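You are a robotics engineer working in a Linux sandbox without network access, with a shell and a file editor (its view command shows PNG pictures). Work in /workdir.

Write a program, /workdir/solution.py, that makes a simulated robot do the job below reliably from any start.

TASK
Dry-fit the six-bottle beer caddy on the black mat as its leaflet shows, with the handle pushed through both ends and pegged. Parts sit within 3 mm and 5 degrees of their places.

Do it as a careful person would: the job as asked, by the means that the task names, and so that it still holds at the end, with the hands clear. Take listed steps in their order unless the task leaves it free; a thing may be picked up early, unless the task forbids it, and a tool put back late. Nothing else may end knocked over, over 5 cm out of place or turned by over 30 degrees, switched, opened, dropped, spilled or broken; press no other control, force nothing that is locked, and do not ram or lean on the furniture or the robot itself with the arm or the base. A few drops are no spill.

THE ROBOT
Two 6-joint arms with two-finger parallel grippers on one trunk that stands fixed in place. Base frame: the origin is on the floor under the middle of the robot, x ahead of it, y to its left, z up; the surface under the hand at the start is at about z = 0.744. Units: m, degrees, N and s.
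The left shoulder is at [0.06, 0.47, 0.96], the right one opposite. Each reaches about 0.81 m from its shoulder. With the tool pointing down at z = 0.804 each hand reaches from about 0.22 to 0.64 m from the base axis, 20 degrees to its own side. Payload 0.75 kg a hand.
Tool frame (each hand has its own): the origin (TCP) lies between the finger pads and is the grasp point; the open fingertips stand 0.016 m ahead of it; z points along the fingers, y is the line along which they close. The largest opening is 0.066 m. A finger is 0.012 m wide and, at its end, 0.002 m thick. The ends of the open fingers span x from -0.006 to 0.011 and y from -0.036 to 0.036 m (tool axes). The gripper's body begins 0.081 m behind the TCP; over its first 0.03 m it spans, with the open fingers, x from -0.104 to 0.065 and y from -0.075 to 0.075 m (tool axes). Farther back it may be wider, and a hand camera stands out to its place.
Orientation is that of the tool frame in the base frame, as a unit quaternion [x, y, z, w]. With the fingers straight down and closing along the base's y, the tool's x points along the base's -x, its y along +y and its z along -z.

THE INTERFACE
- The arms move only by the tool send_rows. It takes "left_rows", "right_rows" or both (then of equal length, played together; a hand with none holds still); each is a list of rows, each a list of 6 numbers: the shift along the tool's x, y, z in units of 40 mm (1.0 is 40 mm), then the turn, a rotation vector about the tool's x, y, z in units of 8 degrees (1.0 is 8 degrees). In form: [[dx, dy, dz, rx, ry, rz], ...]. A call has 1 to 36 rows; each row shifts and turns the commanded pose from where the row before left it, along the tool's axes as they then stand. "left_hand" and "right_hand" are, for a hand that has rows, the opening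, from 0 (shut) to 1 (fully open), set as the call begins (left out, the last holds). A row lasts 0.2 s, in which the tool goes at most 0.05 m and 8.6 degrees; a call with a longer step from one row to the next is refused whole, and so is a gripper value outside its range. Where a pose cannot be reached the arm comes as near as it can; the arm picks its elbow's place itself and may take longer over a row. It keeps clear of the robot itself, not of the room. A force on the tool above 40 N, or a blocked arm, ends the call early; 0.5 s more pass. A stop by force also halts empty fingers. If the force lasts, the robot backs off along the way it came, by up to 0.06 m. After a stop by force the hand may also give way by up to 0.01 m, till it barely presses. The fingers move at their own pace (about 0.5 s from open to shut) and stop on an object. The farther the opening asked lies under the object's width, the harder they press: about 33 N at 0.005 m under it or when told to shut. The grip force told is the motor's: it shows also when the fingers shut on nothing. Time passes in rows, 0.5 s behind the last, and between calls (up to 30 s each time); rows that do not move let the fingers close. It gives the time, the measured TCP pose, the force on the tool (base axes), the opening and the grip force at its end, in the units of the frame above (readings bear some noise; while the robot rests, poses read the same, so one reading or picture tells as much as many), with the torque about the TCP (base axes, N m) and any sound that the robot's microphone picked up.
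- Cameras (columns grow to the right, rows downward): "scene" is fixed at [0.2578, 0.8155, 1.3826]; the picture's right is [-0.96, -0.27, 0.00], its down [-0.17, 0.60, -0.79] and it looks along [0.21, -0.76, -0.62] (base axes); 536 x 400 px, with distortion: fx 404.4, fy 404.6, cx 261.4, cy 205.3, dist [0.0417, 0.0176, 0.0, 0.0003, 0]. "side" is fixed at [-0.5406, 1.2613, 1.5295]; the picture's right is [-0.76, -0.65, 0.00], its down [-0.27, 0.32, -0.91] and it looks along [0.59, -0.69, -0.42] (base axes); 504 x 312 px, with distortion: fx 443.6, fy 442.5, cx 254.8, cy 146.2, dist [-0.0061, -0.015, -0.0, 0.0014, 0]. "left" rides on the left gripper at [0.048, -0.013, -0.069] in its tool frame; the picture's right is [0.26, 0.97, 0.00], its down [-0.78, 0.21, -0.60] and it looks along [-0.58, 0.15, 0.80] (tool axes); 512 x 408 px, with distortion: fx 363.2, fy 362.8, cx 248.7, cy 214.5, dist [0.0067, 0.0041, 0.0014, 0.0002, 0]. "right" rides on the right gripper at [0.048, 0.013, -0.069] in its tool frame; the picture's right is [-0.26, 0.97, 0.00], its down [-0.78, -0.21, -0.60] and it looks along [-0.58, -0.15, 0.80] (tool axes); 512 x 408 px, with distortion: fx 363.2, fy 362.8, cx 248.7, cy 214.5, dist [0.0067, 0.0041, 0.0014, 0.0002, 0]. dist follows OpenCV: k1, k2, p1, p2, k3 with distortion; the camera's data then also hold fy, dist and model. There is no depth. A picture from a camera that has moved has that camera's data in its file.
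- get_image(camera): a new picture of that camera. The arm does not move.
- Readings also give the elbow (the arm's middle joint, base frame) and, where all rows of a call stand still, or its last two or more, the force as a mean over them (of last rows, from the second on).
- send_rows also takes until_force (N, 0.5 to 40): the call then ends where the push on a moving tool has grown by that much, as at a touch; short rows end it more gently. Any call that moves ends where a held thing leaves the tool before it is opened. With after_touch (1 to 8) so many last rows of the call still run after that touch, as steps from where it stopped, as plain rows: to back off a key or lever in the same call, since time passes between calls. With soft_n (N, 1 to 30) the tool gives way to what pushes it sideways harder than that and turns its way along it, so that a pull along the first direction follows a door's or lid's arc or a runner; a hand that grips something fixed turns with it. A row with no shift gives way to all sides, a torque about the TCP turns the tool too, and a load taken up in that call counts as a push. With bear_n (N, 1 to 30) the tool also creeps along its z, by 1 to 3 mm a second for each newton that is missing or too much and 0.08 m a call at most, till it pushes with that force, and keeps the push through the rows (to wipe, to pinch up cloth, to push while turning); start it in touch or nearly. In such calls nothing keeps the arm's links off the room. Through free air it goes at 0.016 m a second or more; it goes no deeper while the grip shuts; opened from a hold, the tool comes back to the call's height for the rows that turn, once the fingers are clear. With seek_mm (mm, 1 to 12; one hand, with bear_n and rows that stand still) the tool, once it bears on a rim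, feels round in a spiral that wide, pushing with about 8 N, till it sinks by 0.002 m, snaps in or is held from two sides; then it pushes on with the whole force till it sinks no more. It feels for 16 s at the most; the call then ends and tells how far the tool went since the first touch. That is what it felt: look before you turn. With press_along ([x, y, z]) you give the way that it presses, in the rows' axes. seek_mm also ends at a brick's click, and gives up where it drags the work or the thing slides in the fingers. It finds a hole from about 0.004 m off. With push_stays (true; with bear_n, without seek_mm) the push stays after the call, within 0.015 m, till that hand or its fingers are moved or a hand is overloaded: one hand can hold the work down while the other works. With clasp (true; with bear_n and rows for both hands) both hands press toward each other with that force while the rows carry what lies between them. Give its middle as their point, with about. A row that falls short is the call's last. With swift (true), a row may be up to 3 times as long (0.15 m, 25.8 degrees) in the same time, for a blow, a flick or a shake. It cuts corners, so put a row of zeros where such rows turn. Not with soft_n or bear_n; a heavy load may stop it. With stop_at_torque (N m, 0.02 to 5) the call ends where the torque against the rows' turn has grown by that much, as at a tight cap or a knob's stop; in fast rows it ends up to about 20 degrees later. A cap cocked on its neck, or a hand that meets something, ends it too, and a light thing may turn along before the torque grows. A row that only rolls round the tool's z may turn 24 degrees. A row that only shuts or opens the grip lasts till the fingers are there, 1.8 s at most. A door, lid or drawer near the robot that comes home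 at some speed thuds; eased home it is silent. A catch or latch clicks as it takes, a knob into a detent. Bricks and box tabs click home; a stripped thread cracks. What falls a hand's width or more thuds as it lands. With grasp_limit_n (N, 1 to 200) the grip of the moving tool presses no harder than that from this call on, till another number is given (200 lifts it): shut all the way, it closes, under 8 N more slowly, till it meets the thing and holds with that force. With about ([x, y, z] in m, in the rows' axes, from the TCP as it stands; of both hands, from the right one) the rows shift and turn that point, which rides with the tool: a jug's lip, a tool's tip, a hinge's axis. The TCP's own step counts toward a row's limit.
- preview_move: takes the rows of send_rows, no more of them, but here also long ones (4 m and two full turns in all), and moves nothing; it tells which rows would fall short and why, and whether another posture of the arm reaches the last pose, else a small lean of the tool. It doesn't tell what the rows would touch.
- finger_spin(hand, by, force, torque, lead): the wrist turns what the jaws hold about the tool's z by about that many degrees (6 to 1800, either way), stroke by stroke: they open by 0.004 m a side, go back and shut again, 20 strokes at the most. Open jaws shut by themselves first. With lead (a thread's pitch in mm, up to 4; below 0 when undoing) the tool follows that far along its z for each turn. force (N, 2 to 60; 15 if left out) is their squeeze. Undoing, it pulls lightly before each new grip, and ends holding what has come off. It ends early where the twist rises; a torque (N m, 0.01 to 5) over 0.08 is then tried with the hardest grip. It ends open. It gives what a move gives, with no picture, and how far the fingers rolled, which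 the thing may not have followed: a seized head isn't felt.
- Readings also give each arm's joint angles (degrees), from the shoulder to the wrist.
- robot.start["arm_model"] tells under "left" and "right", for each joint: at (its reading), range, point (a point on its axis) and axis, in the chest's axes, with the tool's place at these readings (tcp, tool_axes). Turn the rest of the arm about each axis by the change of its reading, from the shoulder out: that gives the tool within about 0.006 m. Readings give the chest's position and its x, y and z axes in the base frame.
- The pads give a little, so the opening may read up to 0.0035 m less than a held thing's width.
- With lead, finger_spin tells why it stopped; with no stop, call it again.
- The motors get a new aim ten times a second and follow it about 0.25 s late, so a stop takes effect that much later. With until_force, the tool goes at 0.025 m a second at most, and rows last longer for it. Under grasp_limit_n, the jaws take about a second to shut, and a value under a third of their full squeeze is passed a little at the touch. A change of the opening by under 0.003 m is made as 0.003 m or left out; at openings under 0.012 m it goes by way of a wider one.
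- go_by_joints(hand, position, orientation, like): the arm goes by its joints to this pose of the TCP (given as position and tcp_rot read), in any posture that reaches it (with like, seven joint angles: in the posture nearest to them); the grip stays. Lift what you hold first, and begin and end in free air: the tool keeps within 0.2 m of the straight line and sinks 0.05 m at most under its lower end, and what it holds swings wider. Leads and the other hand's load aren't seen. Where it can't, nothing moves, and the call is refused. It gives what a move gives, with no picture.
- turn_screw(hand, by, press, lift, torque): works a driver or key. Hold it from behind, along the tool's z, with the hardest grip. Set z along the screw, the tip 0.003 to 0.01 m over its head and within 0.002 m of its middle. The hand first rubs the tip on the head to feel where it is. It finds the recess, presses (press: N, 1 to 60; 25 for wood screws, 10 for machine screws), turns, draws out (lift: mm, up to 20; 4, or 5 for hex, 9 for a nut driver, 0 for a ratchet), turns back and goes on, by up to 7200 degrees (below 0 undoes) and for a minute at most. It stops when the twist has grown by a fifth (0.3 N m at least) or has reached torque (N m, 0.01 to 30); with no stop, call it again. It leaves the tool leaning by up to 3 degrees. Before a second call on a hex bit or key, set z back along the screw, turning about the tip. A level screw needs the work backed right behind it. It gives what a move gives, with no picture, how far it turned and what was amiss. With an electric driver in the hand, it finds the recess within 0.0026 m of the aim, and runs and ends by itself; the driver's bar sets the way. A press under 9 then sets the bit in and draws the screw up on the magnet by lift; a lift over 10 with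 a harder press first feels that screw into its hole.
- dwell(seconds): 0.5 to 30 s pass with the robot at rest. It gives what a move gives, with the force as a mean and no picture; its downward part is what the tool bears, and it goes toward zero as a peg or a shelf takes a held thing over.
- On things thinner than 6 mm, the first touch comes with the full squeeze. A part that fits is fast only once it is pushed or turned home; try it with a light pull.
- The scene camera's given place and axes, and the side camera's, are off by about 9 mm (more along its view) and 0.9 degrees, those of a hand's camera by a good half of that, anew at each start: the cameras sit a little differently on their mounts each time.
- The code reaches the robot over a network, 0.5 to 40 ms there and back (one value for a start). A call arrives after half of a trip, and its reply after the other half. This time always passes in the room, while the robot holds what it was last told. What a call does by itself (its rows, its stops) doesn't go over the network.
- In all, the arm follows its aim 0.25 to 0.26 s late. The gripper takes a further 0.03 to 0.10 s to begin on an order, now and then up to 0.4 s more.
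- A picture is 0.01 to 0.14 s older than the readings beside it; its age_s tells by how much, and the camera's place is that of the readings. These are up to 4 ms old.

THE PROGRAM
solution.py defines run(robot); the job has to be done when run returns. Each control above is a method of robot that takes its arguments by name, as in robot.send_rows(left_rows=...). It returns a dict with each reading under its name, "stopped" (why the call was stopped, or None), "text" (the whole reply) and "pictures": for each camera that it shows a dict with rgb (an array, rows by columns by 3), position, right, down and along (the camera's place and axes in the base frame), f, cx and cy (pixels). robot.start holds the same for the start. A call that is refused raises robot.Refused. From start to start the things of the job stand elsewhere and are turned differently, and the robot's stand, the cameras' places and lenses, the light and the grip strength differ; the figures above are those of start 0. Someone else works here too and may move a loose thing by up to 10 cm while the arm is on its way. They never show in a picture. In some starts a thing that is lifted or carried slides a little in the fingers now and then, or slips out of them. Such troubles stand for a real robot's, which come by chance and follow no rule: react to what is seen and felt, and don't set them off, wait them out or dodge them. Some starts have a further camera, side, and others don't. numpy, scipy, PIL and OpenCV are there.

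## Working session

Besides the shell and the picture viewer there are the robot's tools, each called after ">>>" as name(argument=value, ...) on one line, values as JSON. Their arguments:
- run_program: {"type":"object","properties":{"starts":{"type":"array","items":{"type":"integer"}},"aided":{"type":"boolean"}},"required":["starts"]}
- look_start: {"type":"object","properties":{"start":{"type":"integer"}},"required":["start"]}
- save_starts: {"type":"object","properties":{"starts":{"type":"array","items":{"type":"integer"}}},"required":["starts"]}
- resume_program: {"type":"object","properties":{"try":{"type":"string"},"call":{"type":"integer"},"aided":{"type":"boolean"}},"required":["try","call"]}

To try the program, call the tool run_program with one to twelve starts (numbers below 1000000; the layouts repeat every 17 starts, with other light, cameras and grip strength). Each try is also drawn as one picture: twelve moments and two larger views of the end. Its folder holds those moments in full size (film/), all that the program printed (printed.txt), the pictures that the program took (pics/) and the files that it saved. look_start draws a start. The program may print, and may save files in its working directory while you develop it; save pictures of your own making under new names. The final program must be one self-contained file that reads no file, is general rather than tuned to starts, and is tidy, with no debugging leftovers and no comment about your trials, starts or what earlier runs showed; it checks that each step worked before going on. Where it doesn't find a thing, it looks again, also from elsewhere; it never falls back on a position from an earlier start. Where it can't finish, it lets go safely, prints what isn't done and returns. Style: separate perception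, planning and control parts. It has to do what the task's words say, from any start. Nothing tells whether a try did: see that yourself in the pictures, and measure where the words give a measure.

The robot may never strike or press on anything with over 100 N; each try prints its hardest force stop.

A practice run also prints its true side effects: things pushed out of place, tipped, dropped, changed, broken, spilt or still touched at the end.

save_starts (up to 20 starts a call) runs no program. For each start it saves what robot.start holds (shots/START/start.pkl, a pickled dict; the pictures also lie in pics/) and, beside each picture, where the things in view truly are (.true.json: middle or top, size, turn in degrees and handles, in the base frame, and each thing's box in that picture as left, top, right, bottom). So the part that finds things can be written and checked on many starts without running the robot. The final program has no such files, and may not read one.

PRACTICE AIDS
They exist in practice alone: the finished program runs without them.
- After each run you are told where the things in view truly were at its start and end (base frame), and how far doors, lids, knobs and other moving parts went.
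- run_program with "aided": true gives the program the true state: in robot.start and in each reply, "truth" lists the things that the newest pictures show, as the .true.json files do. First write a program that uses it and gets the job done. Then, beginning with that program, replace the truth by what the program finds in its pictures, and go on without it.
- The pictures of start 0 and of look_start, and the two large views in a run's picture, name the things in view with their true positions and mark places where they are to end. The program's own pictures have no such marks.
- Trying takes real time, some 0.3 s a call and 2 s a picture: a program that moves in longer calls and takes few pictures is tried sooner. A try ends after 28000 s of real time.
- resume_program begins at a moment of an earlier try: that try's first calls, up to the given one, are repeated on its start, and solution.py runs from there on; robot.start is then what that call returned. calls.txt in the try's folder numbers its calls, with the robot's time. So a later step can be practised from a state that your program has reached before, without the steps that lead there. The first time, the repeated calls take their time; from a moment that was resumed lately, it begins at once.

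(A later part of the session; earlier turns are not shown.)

```bash
cd /workdir && ls -la . src dev && wc -l src/*.py && cat src/a_math.py src/b_shape.py
```

```text
.:
total 128
drwxr-xr-x  9 agent agent  4096 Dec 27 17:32 .
drwxr-xr-x 22 root  root   4096 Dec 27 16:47 ..
-rw-r--r--  1 agent agent   297 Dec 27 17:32 build.py
drwxr-xr-x  2 agent agent  4096 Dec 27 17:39 dev
-rw-r--r--  1 agent agent   267 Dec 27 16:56 grid.py
-rw-r--r--  1 agent agent   595 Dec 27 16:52 mont.py
drwxr-xr-x  2 agent agent  4096 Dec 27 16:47 pics
drwxr-xr-x  8 agent agent  4096 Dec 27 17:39 runs
drwxr-xr-x 19 agent agent  4096 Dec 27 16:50 shots
-rw-r--r--  1 agent agent 72264 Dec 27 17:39 solution.py
drwxr-xr-x  2 agent agent  4096 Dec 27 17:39 src
drwxr-xr-x  3 agent agent  4096 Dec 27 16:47 start0
-rw-r--r--  1 agent agent   263 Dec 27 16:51 up.py
drwxr-xr-x  2 agent agent  4096 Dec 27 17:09 v

dev:
total 212
drwxr-xr-x 2 agent agent  4096 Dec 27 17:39 .
drwxr-xr-x 9 agent agent  4096 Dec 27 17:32 ..
-rw-r--r-- 1 agent agent   693 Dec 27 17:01 an2.py
-rw-r--r-- 1 agent agent   481 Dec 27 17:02 an2b.py
-rw-r--r-- 1 agent agent  2486 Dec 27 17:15 an3.py
-rw-r--r-- 1 agent agent   474 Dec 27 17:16 an4.py
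-rw-r--r-- 1 agent agent   512 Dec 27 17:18 an5.py
-rw-r--r-- 1 agent agent  3856 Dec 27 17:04 ba.py
-rw-r--r-- 1 agent agent  8702 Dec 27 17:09 ba2.pkl
-rw-r--r-- 1 agent agent  2850 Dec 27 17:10 ba2.py
-rw-r--r-- 1 agent agent  8658 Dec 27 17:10 ba2_1.0.pkl
-rw-r--r-- 1 agent agent  8658 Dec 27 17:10 ba2_1.8.pkl
-rw-r--r-- 1 agent agent   404 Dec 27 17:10 ba2g.py
-rw-r--r-- 1 agent agent  8658 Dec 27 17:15 ba3.pkl
-rw-r--r-- 1 agent agent  3158 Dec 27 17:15 ba3.py
-rw-r--r-- 1 agent agent 10212 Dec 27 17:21 bafix.pkl
-rw-r--r-- 1 agent agent  2361 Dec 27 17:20 bafix.py
-rw-r--r-- 1 agent agent  4205 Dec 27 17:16 base0.py
-rw-r--r-- 1 agent agent  4066 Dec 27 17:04 cams4.pkl
-rw-r--r-- 1 agent agent  1795 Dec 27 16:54 ex1.py
-rw-r--r-- 1 agent agent  1353 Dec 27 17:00 ex2.py
-rw-r--r-- 1 agent agent   655 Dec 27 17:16 ex3.py
-rw-r--r-- 1 agent agent  2434 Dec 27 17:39 ex4.py
-rw-r--r-- 1 agent agent  1418 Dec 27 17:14 fcams.pkl
-rw-r--r-- 1 agent agent  2139 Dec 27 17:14 fcams2.pkl
-rw-r--r-- 1 agent agent  1868 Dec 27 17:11 fing.py
-rw-r--r-- 1 agent agent  2807 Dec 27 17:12 fing2.py
-rw-r--r-- 1 agent agent  2675 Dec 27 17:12 fing3.py
-rw-r--r-- 1 agent agent  2870 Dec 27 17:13 fing4.py
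-rw-r--r-- 1 agent agent  3247 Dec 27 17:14 fing5.py
-rw-r--r-- 1 agent agent  1379 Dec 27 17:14 fing6.py
-rw-r--r-- 1 agent agent   592 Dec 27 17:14 fpar.pkl
-rw-r--r-- 1 agent agent   863 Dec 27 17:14 hand0.py
-rw-r--r-- 1 agent agent  2180 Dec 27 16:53 kin.py
-rw-r--r-- 1 agent agent  1555 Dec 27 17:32 lib.py
-rw-r--r-- 1 agent agent  2438 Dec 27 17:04 params.py
-rw-r--r-- 1 agent agent  1764 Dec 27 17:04 rect.py
-rw-r--r-- 1 agent agent  1818 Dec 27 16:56 rect0.py
-rw-r--r-- 1 agent agent   783 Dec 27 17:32 t1.py
-rw-r--r-- 1 agent agent  1362 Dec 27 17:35 t2.py
-rw-r--r-- 1 agent agent   434 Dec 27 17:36 t3.py
-rw-r--r-- 1 agent agent   872 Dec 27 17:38 t4.py

src:
total 92
drwxr-xr-x 2 agent agent  4096 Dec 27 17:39 .
drwxr-xr-x 9 agent agent  4096 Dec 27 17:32 ..
-rw-r--r-- 1 agent agent  2855 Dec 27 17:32 a_math.py
-rw-r--r-- 1 agent agent 11399 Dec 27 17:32 b_shape.py
-rw-r--r-- 1 agent agent  5797 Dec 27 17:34 bb_robot.py
-rw-r--r-- 1 agent agent  6705 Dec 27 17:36 bc_kit.py
-rw-r--r-- 1 agent agent  9418 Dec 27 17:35 c_view.py
-rw-r--r-- 1 agent agent 11075 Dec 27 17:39 d_belief.py
-rw-r--r-- 1 agent agent 10613 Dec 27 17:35 e_track.py
-rw-r--r-- 1 agent agent  6939 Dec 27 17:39 g_space.py
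-rw-r--r-- 1 agent agent  5027 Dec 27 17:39 k_drive.py
  122 src/a_math.py
  233 src/b_shape.py
  111 src/bb_robot.py
  121 src/bc_kit.py
  175 src/c_view.py
  268 src/d_belief.py
  202 src/e_track.py
  138 src/g_space.py
  102 src/k_drive.py
 1472 total
import time

import cv2
import numpy as np
from scipy.spatial import cKDTree
from scipy.spatial.transform import Rotation

MM = 0.001
DEG = np.pi / 180
HANDS = ("left", "right")
EX, EY, EZ = np.eye(3)


# ---------------------------------------------------------------- rigid motions

def rot(vector):
    return cv2.Rodrigues(np.asarray(vector, float))[0]


def rotvec(matrix):
    return Rotation.from_matrix(matrix[..., :3, :3]).as_rotvec()


def spin(axis, angles):
    """Turns about one of the three axes."""
    i, j = (axis + 1) % 3, (axis + 2) % 3
    out = np.zeros(np.shape(angles) + (3, 3))
    out[..., axis, axis] = 1
    out[..., i, i] = out[..., j, j] = np.cos(angles)
    out[..., j, i] = np.sin(angles)
    out[..., i, j] = -out[..., j, i]
    return out


def rx(angles):
    return spin(0, angles)


def ry(angles):
    return spin(1, angles)


def rz(angles):
    return spin(2, angles)


def frame(turn=np.eye(3), place=(0, 0, 0)):
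    pose = np.zeros(np.broadcast_shapes(np.shape(turn)[:-2], np.shape(place)[:-1]) + (4, 4))
    pose[..., :3, :3], pose[..., :3, 3], pose[..., 3, 3] = turn, place, 1
    return pose


def shift(x=0.0, y=0.0, z=0.0):
    return frame(place=(x, y, z))


def inv(pose):
    back = np.swapaxes(pose[..., :3, :3], -1, -2)
    return frame(back, -(back @ pose[..., :3, 3:])[..., 0])


def apply(pose, points):
    return np.asarray(points) @ pose[:3, :3].T + pose[:3, 3]


def local(pose, points):
    return (np.asarray(points) - pose[:3, 3]) @ pose[:3, :3]


def unit(v):
    v = np.asarray(v, float)
    return v / np.maximum(np.linalg.norm(v, axis=-1, keepdims=True), 1e-12)


def norm(v):
    return np.linalg.norm(v, axis=-1)


def skew(v):
    return np.array([[0, -v[2], v[1]], [v[2], 0, -v[0]], [-v[1], v[0], 0]])


def twist(step):
    """The pose of a small step (shift, rotation vector)."""
    return frame(rot(step[3:]), step[:3])


def gap(a, b):
    """The step (shift, rotation vector), in a's axes, that leads from pose a to pose b."""
    d = inv(a) @ b
    return np.r_[d[:3, 3], rotvec(d)]


def blend(a, b, share):
    return a @ twist(gap(a, b) * share)


def about(point, turn):
    """The motion that turns space about a point."""
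    return frame(turn, point - turn @ point)


def adjoint(pose):
    """Carries a small step from the axes of a pose into those of its parent."""
    out = np.zeros((6, 6))
    out[:3, :3] = out[3:, 3:] = pose[:3, :3]
    out[:3, 3:] = skew(pose[:3, 3]) @ pose[:3, :3]
    return out


def moved(poses, offset):
    """Poses shifted by an offset in their parent's axes."""
    return frame(place=offset) @ poses


def grid(*values):
    """Every combination of the values, as one flat array for each."""
    return [column.ravel() for column in np.meshgrid(*values, indexing="ij")]


def heading(pose):
    return np.arctan2(pose[1, 0], pose[0, 0])


# ---------------------------------------------------------------- solids

class Prism:
    """A flat outline with holes (mm), drawn out along the third of the named axes."""

    def __init__(self, axes, outline, low, high, holes=()):
        self.axes = np.eye(3)[["xyz".index(a) for a in axes]]
        self.low, self.high = low * MM, high * MM
        self.loops = []
        for k, loop in enumerate([outline, *holes]):
            loop = np.array(loop, float) * MM
            ahead = np.roll(loop, -1, 0)
            area = np.sum(loop[:, 0] * ahead[:, 1] - loop[:, 1] * ahead[:, 0])
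            self.loops.append(loop if (area > 0) == (k == 0) else loop[::-1])
        self.a = np.vstack(self.loops)
        self.d = np.vstack([np.roll(loop, -1, 0) - loop for loop in self.loops])

    def covers(self, uv):
        rel = uv[:, None] - self.a
        spans = (rel[..., 1] >= 0) != (rel[..., 1] >= self.d[:, 1])
        side = self.d[:, 0] * rel[..., 1] - self.d[:, 1] * rel[..., 0]
        return np.sum(spans & ((side > 0) == (self.d[:, 1] > 0)), 1) % 2 == 1

    def distance(self, points):
        p = points @ self.axes.T
        rel = p[:, None, :2] - self.a
        along = np.clip(np.sum(rel * self.d, 2) / np.sum(self.d ** 2, 1), 0, 1)
        flat = np.sqrt(np.sum((rel - along[..., None] * self.d) ** 2, 2).min(1))
        flat[self.covers(p[:, :2])] *= -1
        high = np.maximum(self.low - p[:, 2], p[:, 2] - self.high)
        outside = np.hypot(np.maximum(flat, 0), np.maximum(high, 0))
        return outside + np.minimum(np.maximum(flat, high), 0)

    def entry(self, eye, points):
        """How far (0 to 1) each ray from the eye to a point gets before it enters; inf if never."""
        o, ray = self.axes @ eye, (points - eye) @ self.axes.T
        rise = np.where(np.abs(ray[:, 2]) < 1e-12, 1e-12, ray[:, 2])
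        t0, t1 = (self.low - o[2]) / rise, (self.high - o[2]) / rise
        t0, t1 = np.maximum(np.minimum(t0, t1), 0), np.minimum(np.maximum(t0, t1), 1)
        rel = self.a - o[:2]
        den = ray[:, :1] * self.d[:, 1] - ray[:, 1:2] * self.d[:, 0]
        den = np.where(np.abs(den) < 1e-15, 1e-15, den)
        t = (rel[:, 0] * self.d[:, 1] - rel[:, 1] * self.d[:, 0]) / den
        s = (rel[:, 0] * ray[:, 1:2] - rel[:, 1] * ray[:, :1]) / den
        wall = np.where((s >= 0) & (s <= 1) & (t >= t0[:, None]) & (t <= t1[:, None]), t, np.inf).min(1)
        lid = (t0 < t1) & self.covers(o[:2] + t0[:, None] * ray[:, :2])
        return np.where(lid, t0, wall)

    def edges(self):
        """Rows of start, end and the two faces' normals."""
        rows = []
        for loop in self.loops:
            step = np.roll(loop, -1, 0) - loop
            out = np.c_[unit(np.c_[step[:, 1], -step[:, 0]]), np.zeros(len(loop))]
            for k, (p, d) in enumerate(zip(loop, step)):
                rows.append([[*p, self.low], [*(p + d), self.low], out[k], -EZ])
                rows.append([[*p, self.high], [*(p + d), self.high], out[k], EZ])
                rows.append([[*p, self.low], [*p, self.high], out[k], out[k - 1]])
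        return np.array(rows) @ self.axes


class Taper:
    """The convex solid between two flat outlines (mm) that have equally many corners."""

    def __init__(self, first, second):
        self.corners = np.array([*first, *second], float) * MM
        n = len(first)
        self.faces = [[k, (k + 1) % n, n + (k + 1) % n, n + k] for k in range(n)]
        self.faces += [list(range(n)), list(range(n, 2 * n))]
        middles = np.array([self.corners[face].mean(0) for face in self.faces])
        normals = np.array([np.linalg.svd(self.corners[face] - middle)[2][2]
                            for face, middle in zip(self.faces, middles)])
        self.normals = normals * np.sign(np.sum(normals * (middles - self.corners.mean(0)), 1))[:, None]
        self.offsets = np.sum(self.normals * middles, 1)

    def distance(self, points):
        return np.max(points @ self.normals.T - self.offsets, 1)

    def entry(self, eye, points):
        rate = (points - eye) @ self.normals.T
        t = (self.offsets - self.normals @ eye) / np.where(np.abs(rate) < 1e-12, 1e-12, rate)
        enters = np.max(np.where(rate < 0, t, 0), 1)
        return np.where(enters < np.min(np.where(rate < 0, 1, t), 1), enters, np.inf)

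    def edges(self):
        n, c, out = len(self.corners) // 2, self.corners, self.normals
        return np.array([row for k in range(n) for row in (
            [c[k], c[(k + 1) % n], out[k], out[n]], [c[n + k], c[n + (k + 1) % n], out[k], out[n + 1]],
            [c[k], c[n + k], out[k], out[k - 1]])])


class Boxes:
    """A set of boxes; their poses may have leading axes, for many placings at once."""

    def __init__(self, poses, halves):
        self.poses, self.halves = poses, halves

    @staticmethod
    def spanning(*bounds):
        """Upright boxes, each from its bounds (x0, x1, y0, y1, z0, z1) in mm."""
        bounds = np.array(bounds, float).reshape(-1, 3, 2) * MM
        return Boxes(np.array([shift(*middle) for middle in bounds.mean(2)]), np.ptp(bounds, axis=2) / 2)

    @staticmethod
    def around(prism):
        corners = prism.edges()[:, :2] / MM
        return Boxes.spanning(np.c_[corners.min((0, 1)), corners.max((0, 1))].ravel())

    @staticmethod
    def join(sets):
        lead = np.broadcast_shapes(*[s.poses.shape[:-3] for s in sets])
        return Boxes(np.concatenate([np.broadcast_to(s.poses, lead + s.poses.shape[-3:]) for s in sets], -3),
                     np.vstack([s.halves for s in sets]))

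    def at(self, poses):
        return Boxes(np.asarray(poses)[..., None, :, :] @ self.poses, self.halves)

    def grown(self, margin):
        return Boxes(self.poses, self.halves + margin)

    def bounds(self, margin=0.0):
        extent = np.einsum("...ij,...j->...i", np.abs(self.poses[..., :3, :3]), self.halves) + margin
        return self.poses[..., :3, 3] - extent, self.poses[..., :3, 3] + extent

    def clearance(self, other, enough):
        """For each placing, the least gap to the other boxes (negative in overlap), up to enough."""
        lead = np.broadcast_shapes(self.poses.shape[:-3], other.poses.shape[:-3])
        a, b = (np.broadcast_to(s.poses, lead + s.poses.shape[-3:]).reshape(-1, *s.poses.shape[-3:])
                for s in (self, other))
        a0, a1, b0, b1 = (np.broadcast_to(side, lead + side.shape[-2:]).reshape(-1, *side.shape[-2:])
                          for side in (*self.bounds(enough), *other.bounds()))
        out = np.full(len(a), float(enough))
        for first in range(0, len(a), 400):
            rows = slice(first, first + 400)
            n, j = np.nonzero(np.all((a0[rows].min(1)[:, None] < b1[rows]) & (a1[rows].max(1)[:, None] > b0[rows]), 2))
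            n += first
            pair, i = np.nonzero(np.all((a0[n] < b1[n, j][:, None]) & (a1[n] > b0[n, j][:, None]), 2))
            n, j = n[pair], j[pair]
            np.minimum.at(out, n, self.separation(a[n, i], self.halves[i], b[n, j], other.halves[j], enough))
        return out.reshape(lead)

    @staticmethod
    def separation(a, half_a, b, half_b, enough):
        """The widest gap along the fifteen axes that can part two boxes."""
        turn = a[:, :3, :3].transpose(0, 2, 1) @ b[:, :3, :3]
        step = np.einsum("nji,nj->ni", a[:, :3, :3], b[:, :3, 3] - a[:, :3, 3])
        size = np.abs(turn)
        out = np.maximum((np.abs(step) - half_a - np.einsum("nij,nj->ni", size, half_b)).max(1, initial=-1),
                         (np.abs(np.einsum("ni,nij->nj", step, turn)) - half_b
                          - np.einsum("ni,nij->nj", half_a, size)).max(1, initial=-1))
        near = out < enough
        turn, step, size, half_a, half_b = (v[near] for v in (turn, step, size, half_a, half_b))
        i, j = [1, 2, 0], [2, 0, 1]
        apart = (np.abs(step[:, j, None] * turn[:, i] - step[:, i, None] * turn[:, j])
                 - half_a[:, i, None] * size[:, j] - half_a[:, j, None] * size[:, i]
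                 - half_b[:, None, i] * size[:, :, j] - half_b[:, None, j] * size[:, :, i])
        length = np.sqrt(np.maximum(1 - turn ** 2, 1e-9))
        out[near] = np.maximum(out[near], np.where(length > 0.05, apart / length, -1).max((1, 2), initial=-1))
        return out

    def entry(self, eye, points):
        """How far (0 to 1) each ray from the eye to a point gets before it enters a box; inf if never."""
        turns = self.poses[:, :3, :3]
        start = np.einsum("kji,kj->ki", turns, eye - self.poses[:, :3, 3])[:, None]
        ray = (points - eye) @ turns
        ray = np.where(np.abs(ray) < 1e-12, 1e-12, ray)
        t0, t1 = (-self.halves[:, None] - start) / ray, (self.halves[:, None] - start) / ray
        enters = np.minimum(t0, t1).max(2)
        return np.where((enters > 0) & (enters < np.minimum(np.maximum(t0, t1).min(2), 1)), enters, np.inf).min(0)


class Shape:
    """A solid made of prisms, with the edges that a camera may see of it."""

    def __init__(self, prisms, marks=(), rounded=False, boxes=None):
        self.prisms = prisms
        self.boxes = boxes or Boxes.join([Boxes.around(p) for p in prisms])
        edges = np.vstack([p.edges() for p in prisms])
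        self.low, self.high = edges[:, :2].min((0, 1)), edges[:, :2].max((0, 1))
        self.middle, self.radius = (self.low + self.high) / 2, norm(self.high - self.low) / 2
        if len(prisms) > 1:
            edges = edges[self.creased(edges)]
        self.edges = np.vstack([edges, *marks])
        bend = np.sum(self.edges[:, 2] * self.edges[:, 3], 1)
        self.soft = (bend > (0.6 if rounded else 0.85)) & (np.arange(len(bend)) < len(edges))

    def creased(self, edges):
        """Tells true edges from the seams between prisms."""
        across = np.cross(unit(edges[:, 1] - edges[:, 0]), edges[:, 2])
        angle = (np.arange(72) + 0.5)[:, None, None] * 5 * DEG
        ring = edges[:, :2].mean(1) + 2e-5 * (np.cos(angle) * edges[:, 2] + np.sin(angle) * across)
        filled = np.sum(self.distance(ring.reshape(-1, 3)).reshape(72, -1) < 0, 0)
        return (filled != 36) & (filled != 72)

    def distance(self, points):
        return np.min([p.distance(points) for p in self.prisms], 0)

    def entry(self, eye, points):
        ray = points - eye
        ray = np.where(np.abs(ray) < 1e-12, 1e-12, ray)
        t0, t1 = (self.low - eye) / ray, (self.high - eye) / ray
        near = np.maximum(np.minimum(t0, t1).max(1), 0) <= np.minimum(np.maximum(t0, t1).min(1), 1)
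        out = np.full(len(points), np.inf)
        if near.any():
            out[near] = np.min([p.entry(eye, points[near]) for p in self.prisms], 0)
        return out


def mirrored(half):
    """An outline from its right half."""
    return [*half, *[(-u, v) for u, v in half[::-1] if u != 0]]


def oblong(u0, u1, v0, v1):
    return [(u0, v0), (u1, v0), (u1, v1), (u0, v1)]


def block(x0, x1, y0, y1, z0, z1):
    return Prism("xyz", oblong(x0, x1, y0, y1), z0, z1)


def circle(u, v, radius, corners=16):
    angle = np.arange(corners) * 2 * np.pi / corners
    return np.c_[u + radius * np.cos(angle), v + radius * np.sin(angle)]


def ring_mark(x, y, z, radius):
    """The rim of a bore in a level face, as edges."""
    rim = np.c_[circle(x, y, radius / 0.985, 12), np.full(12, z)] * MM
    up = np.tile(EZ * np.sign(z), (12, 1))
    return np.stack([rim, np.roll(rim, -1, 0), up, up], 1)
```

```bash
cd /workdir && cat src/bb_robot.py src/bc_kit.py
```

```text
# ---------------------------------------------------------------- the robot

FULL_OPEN = 66 * MM
PAD = np.array([3.5, 0, 11]) * MM  # the middle of the patch with which the fingers hold, in the tool's axes


def finger_shape(side):
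    """One finger, with the inner edge of its tip at y = 0."""
    def flanks(z):
        return -1.3 - 0.38 * (16 - z), 8.55 + 0.185 * (16 - z)

    def faces(x, z):
        return side * 0.1085 * (16 - z), side * (1.15 + 0.438 * (16 - z) + 0.18 * (x - 3.2))

    def section(x0, x1, z):
        return [(x, faces(x, z)[k], z) for x, k in ((x0, 0), (x1, 0), (x1, 1), (x0, 1))]

    apex, root = -1.6, -36
    (a0, b0), (a1, b1), (a2, b2) = flanks(16), flanks(apex), flanks(root)
    levels = [16, 11, 5, -3, -17, root]
    slices = [(*flanks(z0), *sorted([faces(0, z1)[0], faces(flanks(z0)[1], z0)[1]]), z0, z1)
              for z1, z0 in zip(levels, levels[1:])]
    shape = Shape([Taper(section(a0, b0, 16), section(a1, b1, apex)),
                   Taper(section(a1, 2, apex), section(a2, a2 + 2 - a1, root)),
                   Taper(section(2, b1, apex), section(b2 + 2 - b1, b2, root))],
                  boxes=Boxes.spanning(*slices, (-30, 28, *sorted([side * 4, side * 27]), -72, root)))
    z = shape.edges[:, :2, 2]
    outer = (np.ptp(z, axis=1) > MM) | (z[:, 0] > 0.01)
    shape.edges, shape.soft = shape.edges[outer], shape.soft[outer]
    return shape


FINGERS = {side: finger_shape(side) for side in (1, -1)}


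class Linkage:
    """The geometry of one arm. Joint angles are six numbers, or rows of them."""

    UPPER, FOREARM, HAND = np.array([0.0595, 0, 0.3]), 0.3, 0.1997
    LIMITS = np.array([[-110, 110], [-95, 68], [20, 165], [-168, 168], [14, 121], [-168, 168]]) * DEG
    LINKS = [Boxes.spanning((-30, 30, -50, 50, -30, 310), (0, 85, -55, 55, 270, 330)),
             Boxes.spanning((-30, 30, -50, 50, -25, 90), (-30, 30, -32, 32, 90, 200), (-30, 30, -42, 42, 200, 320)),
             Boxes.spanning((-30, 55, -36, 36, -20, 45))]

    def __init__(self, name):
        side = 1 if name == "left" else -1
        self.shoulder = np.array([0.06, 0.47 * side, 0.96])
        self.signs = np.array([-side, 1, 1, -side, 1, -side], float)
        self.palm = Boxes.spanning((-30, 30, -75, 75, -102, -72), (-27, 27, -36, 36, -160, -102),
                                   (25, 66, *sorted([-side * 1, -side * 25]), -95, -67),
                                   (-105, -57, -23, 23, -137, -81), (-60, -25, -20, 20, -150, -100))

    def frames(self, q):
        """The poses of the upper arm, the forearm, the wrist and the tool."""
        q = np.moveaxis(q * self.signs, -1, 0)
        upper = rz(q[0]) @ ry(q[1])
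        elbow = self.shoulder + upper @ self.UPPER
        fore = upper @ ry(q[2])
        middle = elbow + fore[..., 2] * self.FOREARM
        wrist = fore @ rz(q[3]) @ ry(q[4])
        return (frame(upper, self.shoulder), frame(fore, elbow), frame(wrist, middle),
                frame(wrist @ rz(q[5]), middle + wrist[..., 2] * self.HAND))

    def tool(self, q):
        return self.frames(q)[3]

    def screws(self, q):
        """What a turn of each joint does to the tool: columns of shift and turn about the base's origin."""
        upper, fore, wrist, _ = self.frames(q)
        axes = np.array([EZ, upper[:3, 1], fore[:3, 1], fore[:3, 2], wrist[:3, 1], wrist[:3, 2]]) * self.signs[:, None]
        points = np.array([link[:3, 3] for link in (upper, upper, fore, wrist, wrist, wrist)])
        return np.vstack([np.cross(points, axes).T, axes.T])

    def loads(self, q):
        """The torques that the arm's weight puts on its joints."""
        upper, fore, wrist, tool = self.frames(q)
        masses = [(2, 0.79, apply(upper, [0.02, 0, 0.2])), (3, 0.73, apply(fore, [0, 0, 0.185])),
                  (5, 0.12, apply(wrist, [0, 0, 0.045])), (6, 0.84, apply(tool, [-0.012, 0, -0.105]))]
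        screws = self.screws(q)
        return sum(-9.81 * mass * (np.arange(6) < borne) * (np.r_[EZ, np.cross(point, EZ)] @ screws)
                   for borne, mass, point in masses)

    def joints(self, tools):
        """The joint angles for tool poses, with the elbow up; out of reach, those of the stretched arm."""
        wrist = tools[..., :3, 3] - tools[..., :3, 2] * self.HAND - self.shoulder
        upper, kink = norm(self.UPPER), np.arctan2(self.UPPER[0], self.UPPER[2])
        bend = np.arccos(np.clip((norm(wrist) ** 2 - upper ** 2 - self.FOREARM ** 2) / (2 * upper * self.FOREARM), -1, 1))
        swing = np.arctan2(wrist[..., 1], wrist[..., 0])
        lean = (np.arctan2(norm(wrist[..., :2]), wrist[..., 2])
                - np.arctan2(self.FOREARM * np.sin(bend), upper + self.FOREARM * np.cos(bend)))
        rest = np.swapaxes(rz(swing) @ ry(lean + bend), -1, -2) @ tools[..., :3, :3]
        return np.stack([swing, lean - kink, bend + kink, np.arctan2(rest[..., 1, 2], rest[..., 0, 2]),
                         np.arccos(np.clip(rest[..., 2, 2], -1, 1)),
                         np.arctan2(rest[..., 2, 1], -rest[..., 2, 0])], -1) * self.signs

    def leeway(self, q):
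        """How far the joints are from the nearest of their limits; negative beyond."""
        return np.minimum(q - self.LIMITS[:, 0], self.LIMITS[:, 1] - q).min(-1)

    def hand(self, opening):
        """The gripper's boxes, in the tool's axes."""
        return Boxes.join([self.palm.grown(2 * MM), *[FINGERS[side].boxes.at(shift(y=side * opening / 2)) for side in FINGERS]])

    def links(self, q):
        return Boxes.join([boxes.at(pose) for boxes, pose in zip(self.LINKS, self.frames(q))])


TRUNK = Boxes.spanning((-300, 188, -620, 620, 700, 836), (-260, -140, -60, 60, 836, 1700), (-200, 40, -110, 110, 1450, 1700),
                       (-30, 150, 380, 560, 836, 915), (-30, 150, -560, -380, 836, 915))


# ---------------------------------------------------------------- the kit and its bench

QUARTER = rz(90 * DEG)
TURNS_Z = [np.eye(4), frame(rz(np.pi))]
TURNS_XZ = TURNS_Z + [frame(rx(np.pi)), frame(ry(np.pi))]
MORTISE, CROSSING, SLOT, POST, BORE = 112, 35.85, 76.1, 84.5, 127.2  # mm from the floor's middle


class Kind:
    """One sort of part: its solid, the turns that leave it unchanged, and its places in the floor's axes."""

    def __init__(self, name, shape, twins, places, red=False):
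        self.name, self.shape, self.twins, self.places, self.red = name, shape, twins, places, red


def placed(turn, x, y, z):
    return frame(turn, np.array([x, y, z]) * MM)


def floor_kind():
    inner, outer = MORTISE - 6.4, MORTISE + 6.4
    mortises = [oblong(s * inner, s * outer, -40.5, 40.5) for s in (1, -1)]
    with_groove = mirrored([(inner, -3.4), (inner, -40.5), (outer, -40.5), (outer, 40.5), (inner, 40.5), (inner, 3.4)])
    outline = oblong(-132, 132, -95, 95)
    shape = Shape([Prism("xyz", outline, -18, -6, mortises), Prism("xyz", outline, -6, 0, [with_groove])],
                  boxes=Boxes.spanning((-132, 132, -95, 95, -18, 0)))
    return Kind("floor", shape, TURNS_Z, [])


def panel_kind():
    half = [(38, -16), (40, -14), (40, 0), (95, 0), (95, 90), (89.4, 90), (89.4, 103), (87.4, 105), (81.6, 105),
            (79.6, 103), (79.6, 12), (72.6, 12), (72.6, 88.5), (71.1, 90), (63.7, 90), (63.7, 106), (27.8, 206.8),
            (27.3, 222.5), (21.2, 235), (8, 240)]
    side = Boxes.join([Boxes.spanning((79.6, 89.4, -6, 6, 90, 105)),
                       Boxes.spanning((-30, 0, -6, 6, 0, 107)).at(placed(ry(-np.arctan2(35.9, 100.8)), 63.7, 0, 106))])
    boxes = Boxes.join([Boxes.spanning((-40, 40, -6, 6, -16, 0), (-95, 95, -6, 6, 0, 90), (-63.7, 63.7, -6, 6, 90, 106),
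                                       (-27.8, 27.8, -6, 6, 106, 240)), *[side.at(turn) for turn in TURNS_Z]])
    shape = Shape([Prism("xzy", mirrored(half), -6, 6, [oblong(-9.7, 9.7, 207.1, 226.6)])], boxes=boxes)
    return Kind("end panel", shape, TURNS_Z, [placed(QUARTER, s * MORTISE, 0, 0) for s in (1, -1)])


def long_divider_kind():
    outer, inner = CROSSING + 3.45, CROSSING - 3.45
    half = [(102, 0), (105, 3), (105, 76), (outer + 2, 76), (outer, 74), (outer, 41), (inner, 41), (inner, 74),
            (inner - 2, 76)]
    return Kind("long divider", Shape([Prism("xzy", mirrored(half), -3, 3)]), TURNS_Z, [placed(np.eye(3), 0, 0, -6)])


def short_divider_kind():
    half = [(3.5, 35.5), (3.5, 2), (5.5, 0), (67.5, 0), (67.5, 70)]
    return Kind("short divider", Shape([Prism("xzy", mirrored(half), -3, 3)]), TURNS_Z,
                [placed(QUARTER, s * CROSSING, 0, 0) for s in (1, -1)])


def slat_kind(name, heights, red):
    shape = Shape([Prism("xyz", mirrored([(105.2, -6), (105.2, -2.9), (124, -2.9), (124, 2.9), (105.2, 2.9), (105.2, 6)]), -13, 13)],
                  boxes=Boxes.spanning((-105.2, 105.2, -6, 6, -13, 13), (-124, 124, -2.9, 2.9, -13, 13)))
    return Kind(name, shape, TURNS_XZ, [placed(np.eye(3), 0, s * SLOT, z) for z in heights for s in (1, -1)], red)


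def rail_kind():
    holes = [oblong(s * MORTISE - 6.7, s * MORTISE + 6.7, -5.6, 5.6) for s in (1, -1)]
    return Kind("top rail", Shape([Prism("xyz", oblong(-130, 130, -16, 16), -5.5, 5.5, holes)]), TURNS_XZ,
                [placed(np.eye(3), 0, s * POST, 95.5) for s in (1, -1)])


def handle_kind():
    section = mirrored([(8.3, -9), (9, -8.3), (9, 8.3), (8.3, 9)])
    rims = [ring_mark(s * BORE, 0, z, 4.5) for s in (1, -1) for z in (9, -9)]
    return Kind("handle", Shape([Prism("yzx", section, -147.3, 147.3)], rims, rounded=True), TURNS_XZ,
                [placed(np.eye(3), 0, 0, 216.1)])


def peg_kind():
    shape = Shape([Prism("xyz", circle(0, 0, 7.5), 0, 25), Prism("xyz", circle(0, 0, 4), -26, 0)])
    return Kind("peg", shape, [frame(rz(k * 15 * DEG)) for k in range(24)],
                [placed(np.eye(3), s * BORE, 0, 225.1) for s in (1, -1)], red=True)


FLOOR, PANEL, LONG, SHORT = floor_kind(), panel_kind(), long_divider_kind(), short_divider_kind()
PALE, RED = slat_kind("pale slat", (25, 77), False), slat_kind("red slat", (51,), True)
RAIL, HANDLE, PEG = rail_kind(), handle_kind(), peg_kind()

# The bench's axes: the origin on the table under the mat's middle, x away from the robot, y to the left.
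MAT = Shape([block(-108.5, 108.5, -154.5, 154.5, 0, 2)])
ON_MAT = placed(QUARTER.T, 0, 0, 20)
NOTCHES = 187.2 + 42.1 * np.arange(6)


def racks():
    """The plates and racks that are screwed to the bench."""
    walls = np.r_[171, np.c_[NOTCHES - 6.6, NOTCHES + 6.6].ravel(), 413]
    comb = [(171, 4), *[(y, z) for a, b in walls.reshape(-1, 2) for y, z in ((a, 10), (a, 19.5), (b, 19.5), (b, 10))][1:-1],
            (413, 4)]
    spans = [(-223.5, -203.4), (-63.2, -43.2)]
    teeth = Boxes.spanning(*[(*span, a, b, 4, 19.5) for span in spans for a, b in walls.reshape(-1, 2)])
    slats = [block(-268, 62, 165, 422, 0, 4), block(27, 63, 189, 296, 4, 25)]
    rails = [block(-273, -119, -140, 140, 0, 4), *[block(-271, -122, s * 75, s * 85, 4, 12) for s in (1, -1)]]
    boards = [block(-266.5, 68, -416, -165, 0, 4),
              *[block(-101, 9, a, b, 4, 21.6) for a, b in ((-201.3, -183), (-261.3, -208.7), (-323, -268.7), (-386.8, -336.6), (-413, -400.2))],
              *[block(-217 + t * 3.7, -217 + t * 15.3, -290.5 + s * 59.5, -290.5 + s * 80, 4, 28) for s in (1, -1) for t in (1, -1)]]
    return [Shape(slats + [Prism("yzx", comb, *span) for span in spans], boxes=Boxes.join([teeth, Shape(slats).boxes])),
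            Shape(rails), Shape(boards)]


RACKS = racks()
# Each part in its rack, with its play there along and across (mm) and in turn (degrees).
RACKED = [(FLOOR, ON_MAT, (6, 6, 2.5)), *[(PANEL, placed(np.eye(3), -47, y, 22), (2, 0.7, 0.3)) for y in (-330.3, -393.8)],
          (LONG, placed(QUARTER, -217, -290.7, 8), (5, 0.5, 0.3)),
          *[(SHORT, placed(np.eye(3), -47, y, 6), (4, 0.7, 0.3)) for y in (-205.3, -265.3)],
          *[(RED if k < 2 else PALE, placed(np.eye(3), -133, y, 23), (7, 0.6, 0.3)) for k, y in enumerate(NOTCHES)],
          *[(RAIL, placed(QUARTER, x, 0, 17.5), (6, 5, 2.5)) for x in (-140, -202)],
          (HANDLE, placed(QUARTER, -260, -10, 21), (15, 6, 2.5))]
# The table, the wall, the leaflet and the neighbours' things, none of which may be touched.
TABLE = Boxes.spanning((-310, 500, -1500, 1500, -60, 0))
SURROUNDINGS = Boxes.join([
    Boxes.spanning((330, 500, -1500, 1500, 0, 1200), (-310, 330, -1100, -432, 0, 45), (-310, 330, 600, 1500, 0, 140),
                   (130, 330, -1100, -470, 0, 260)),
    Boxes.spanning((0, 120, -50, 400, 0, 295)).at(placed(ry(28 * DEG), 128, 0, 0))])
```

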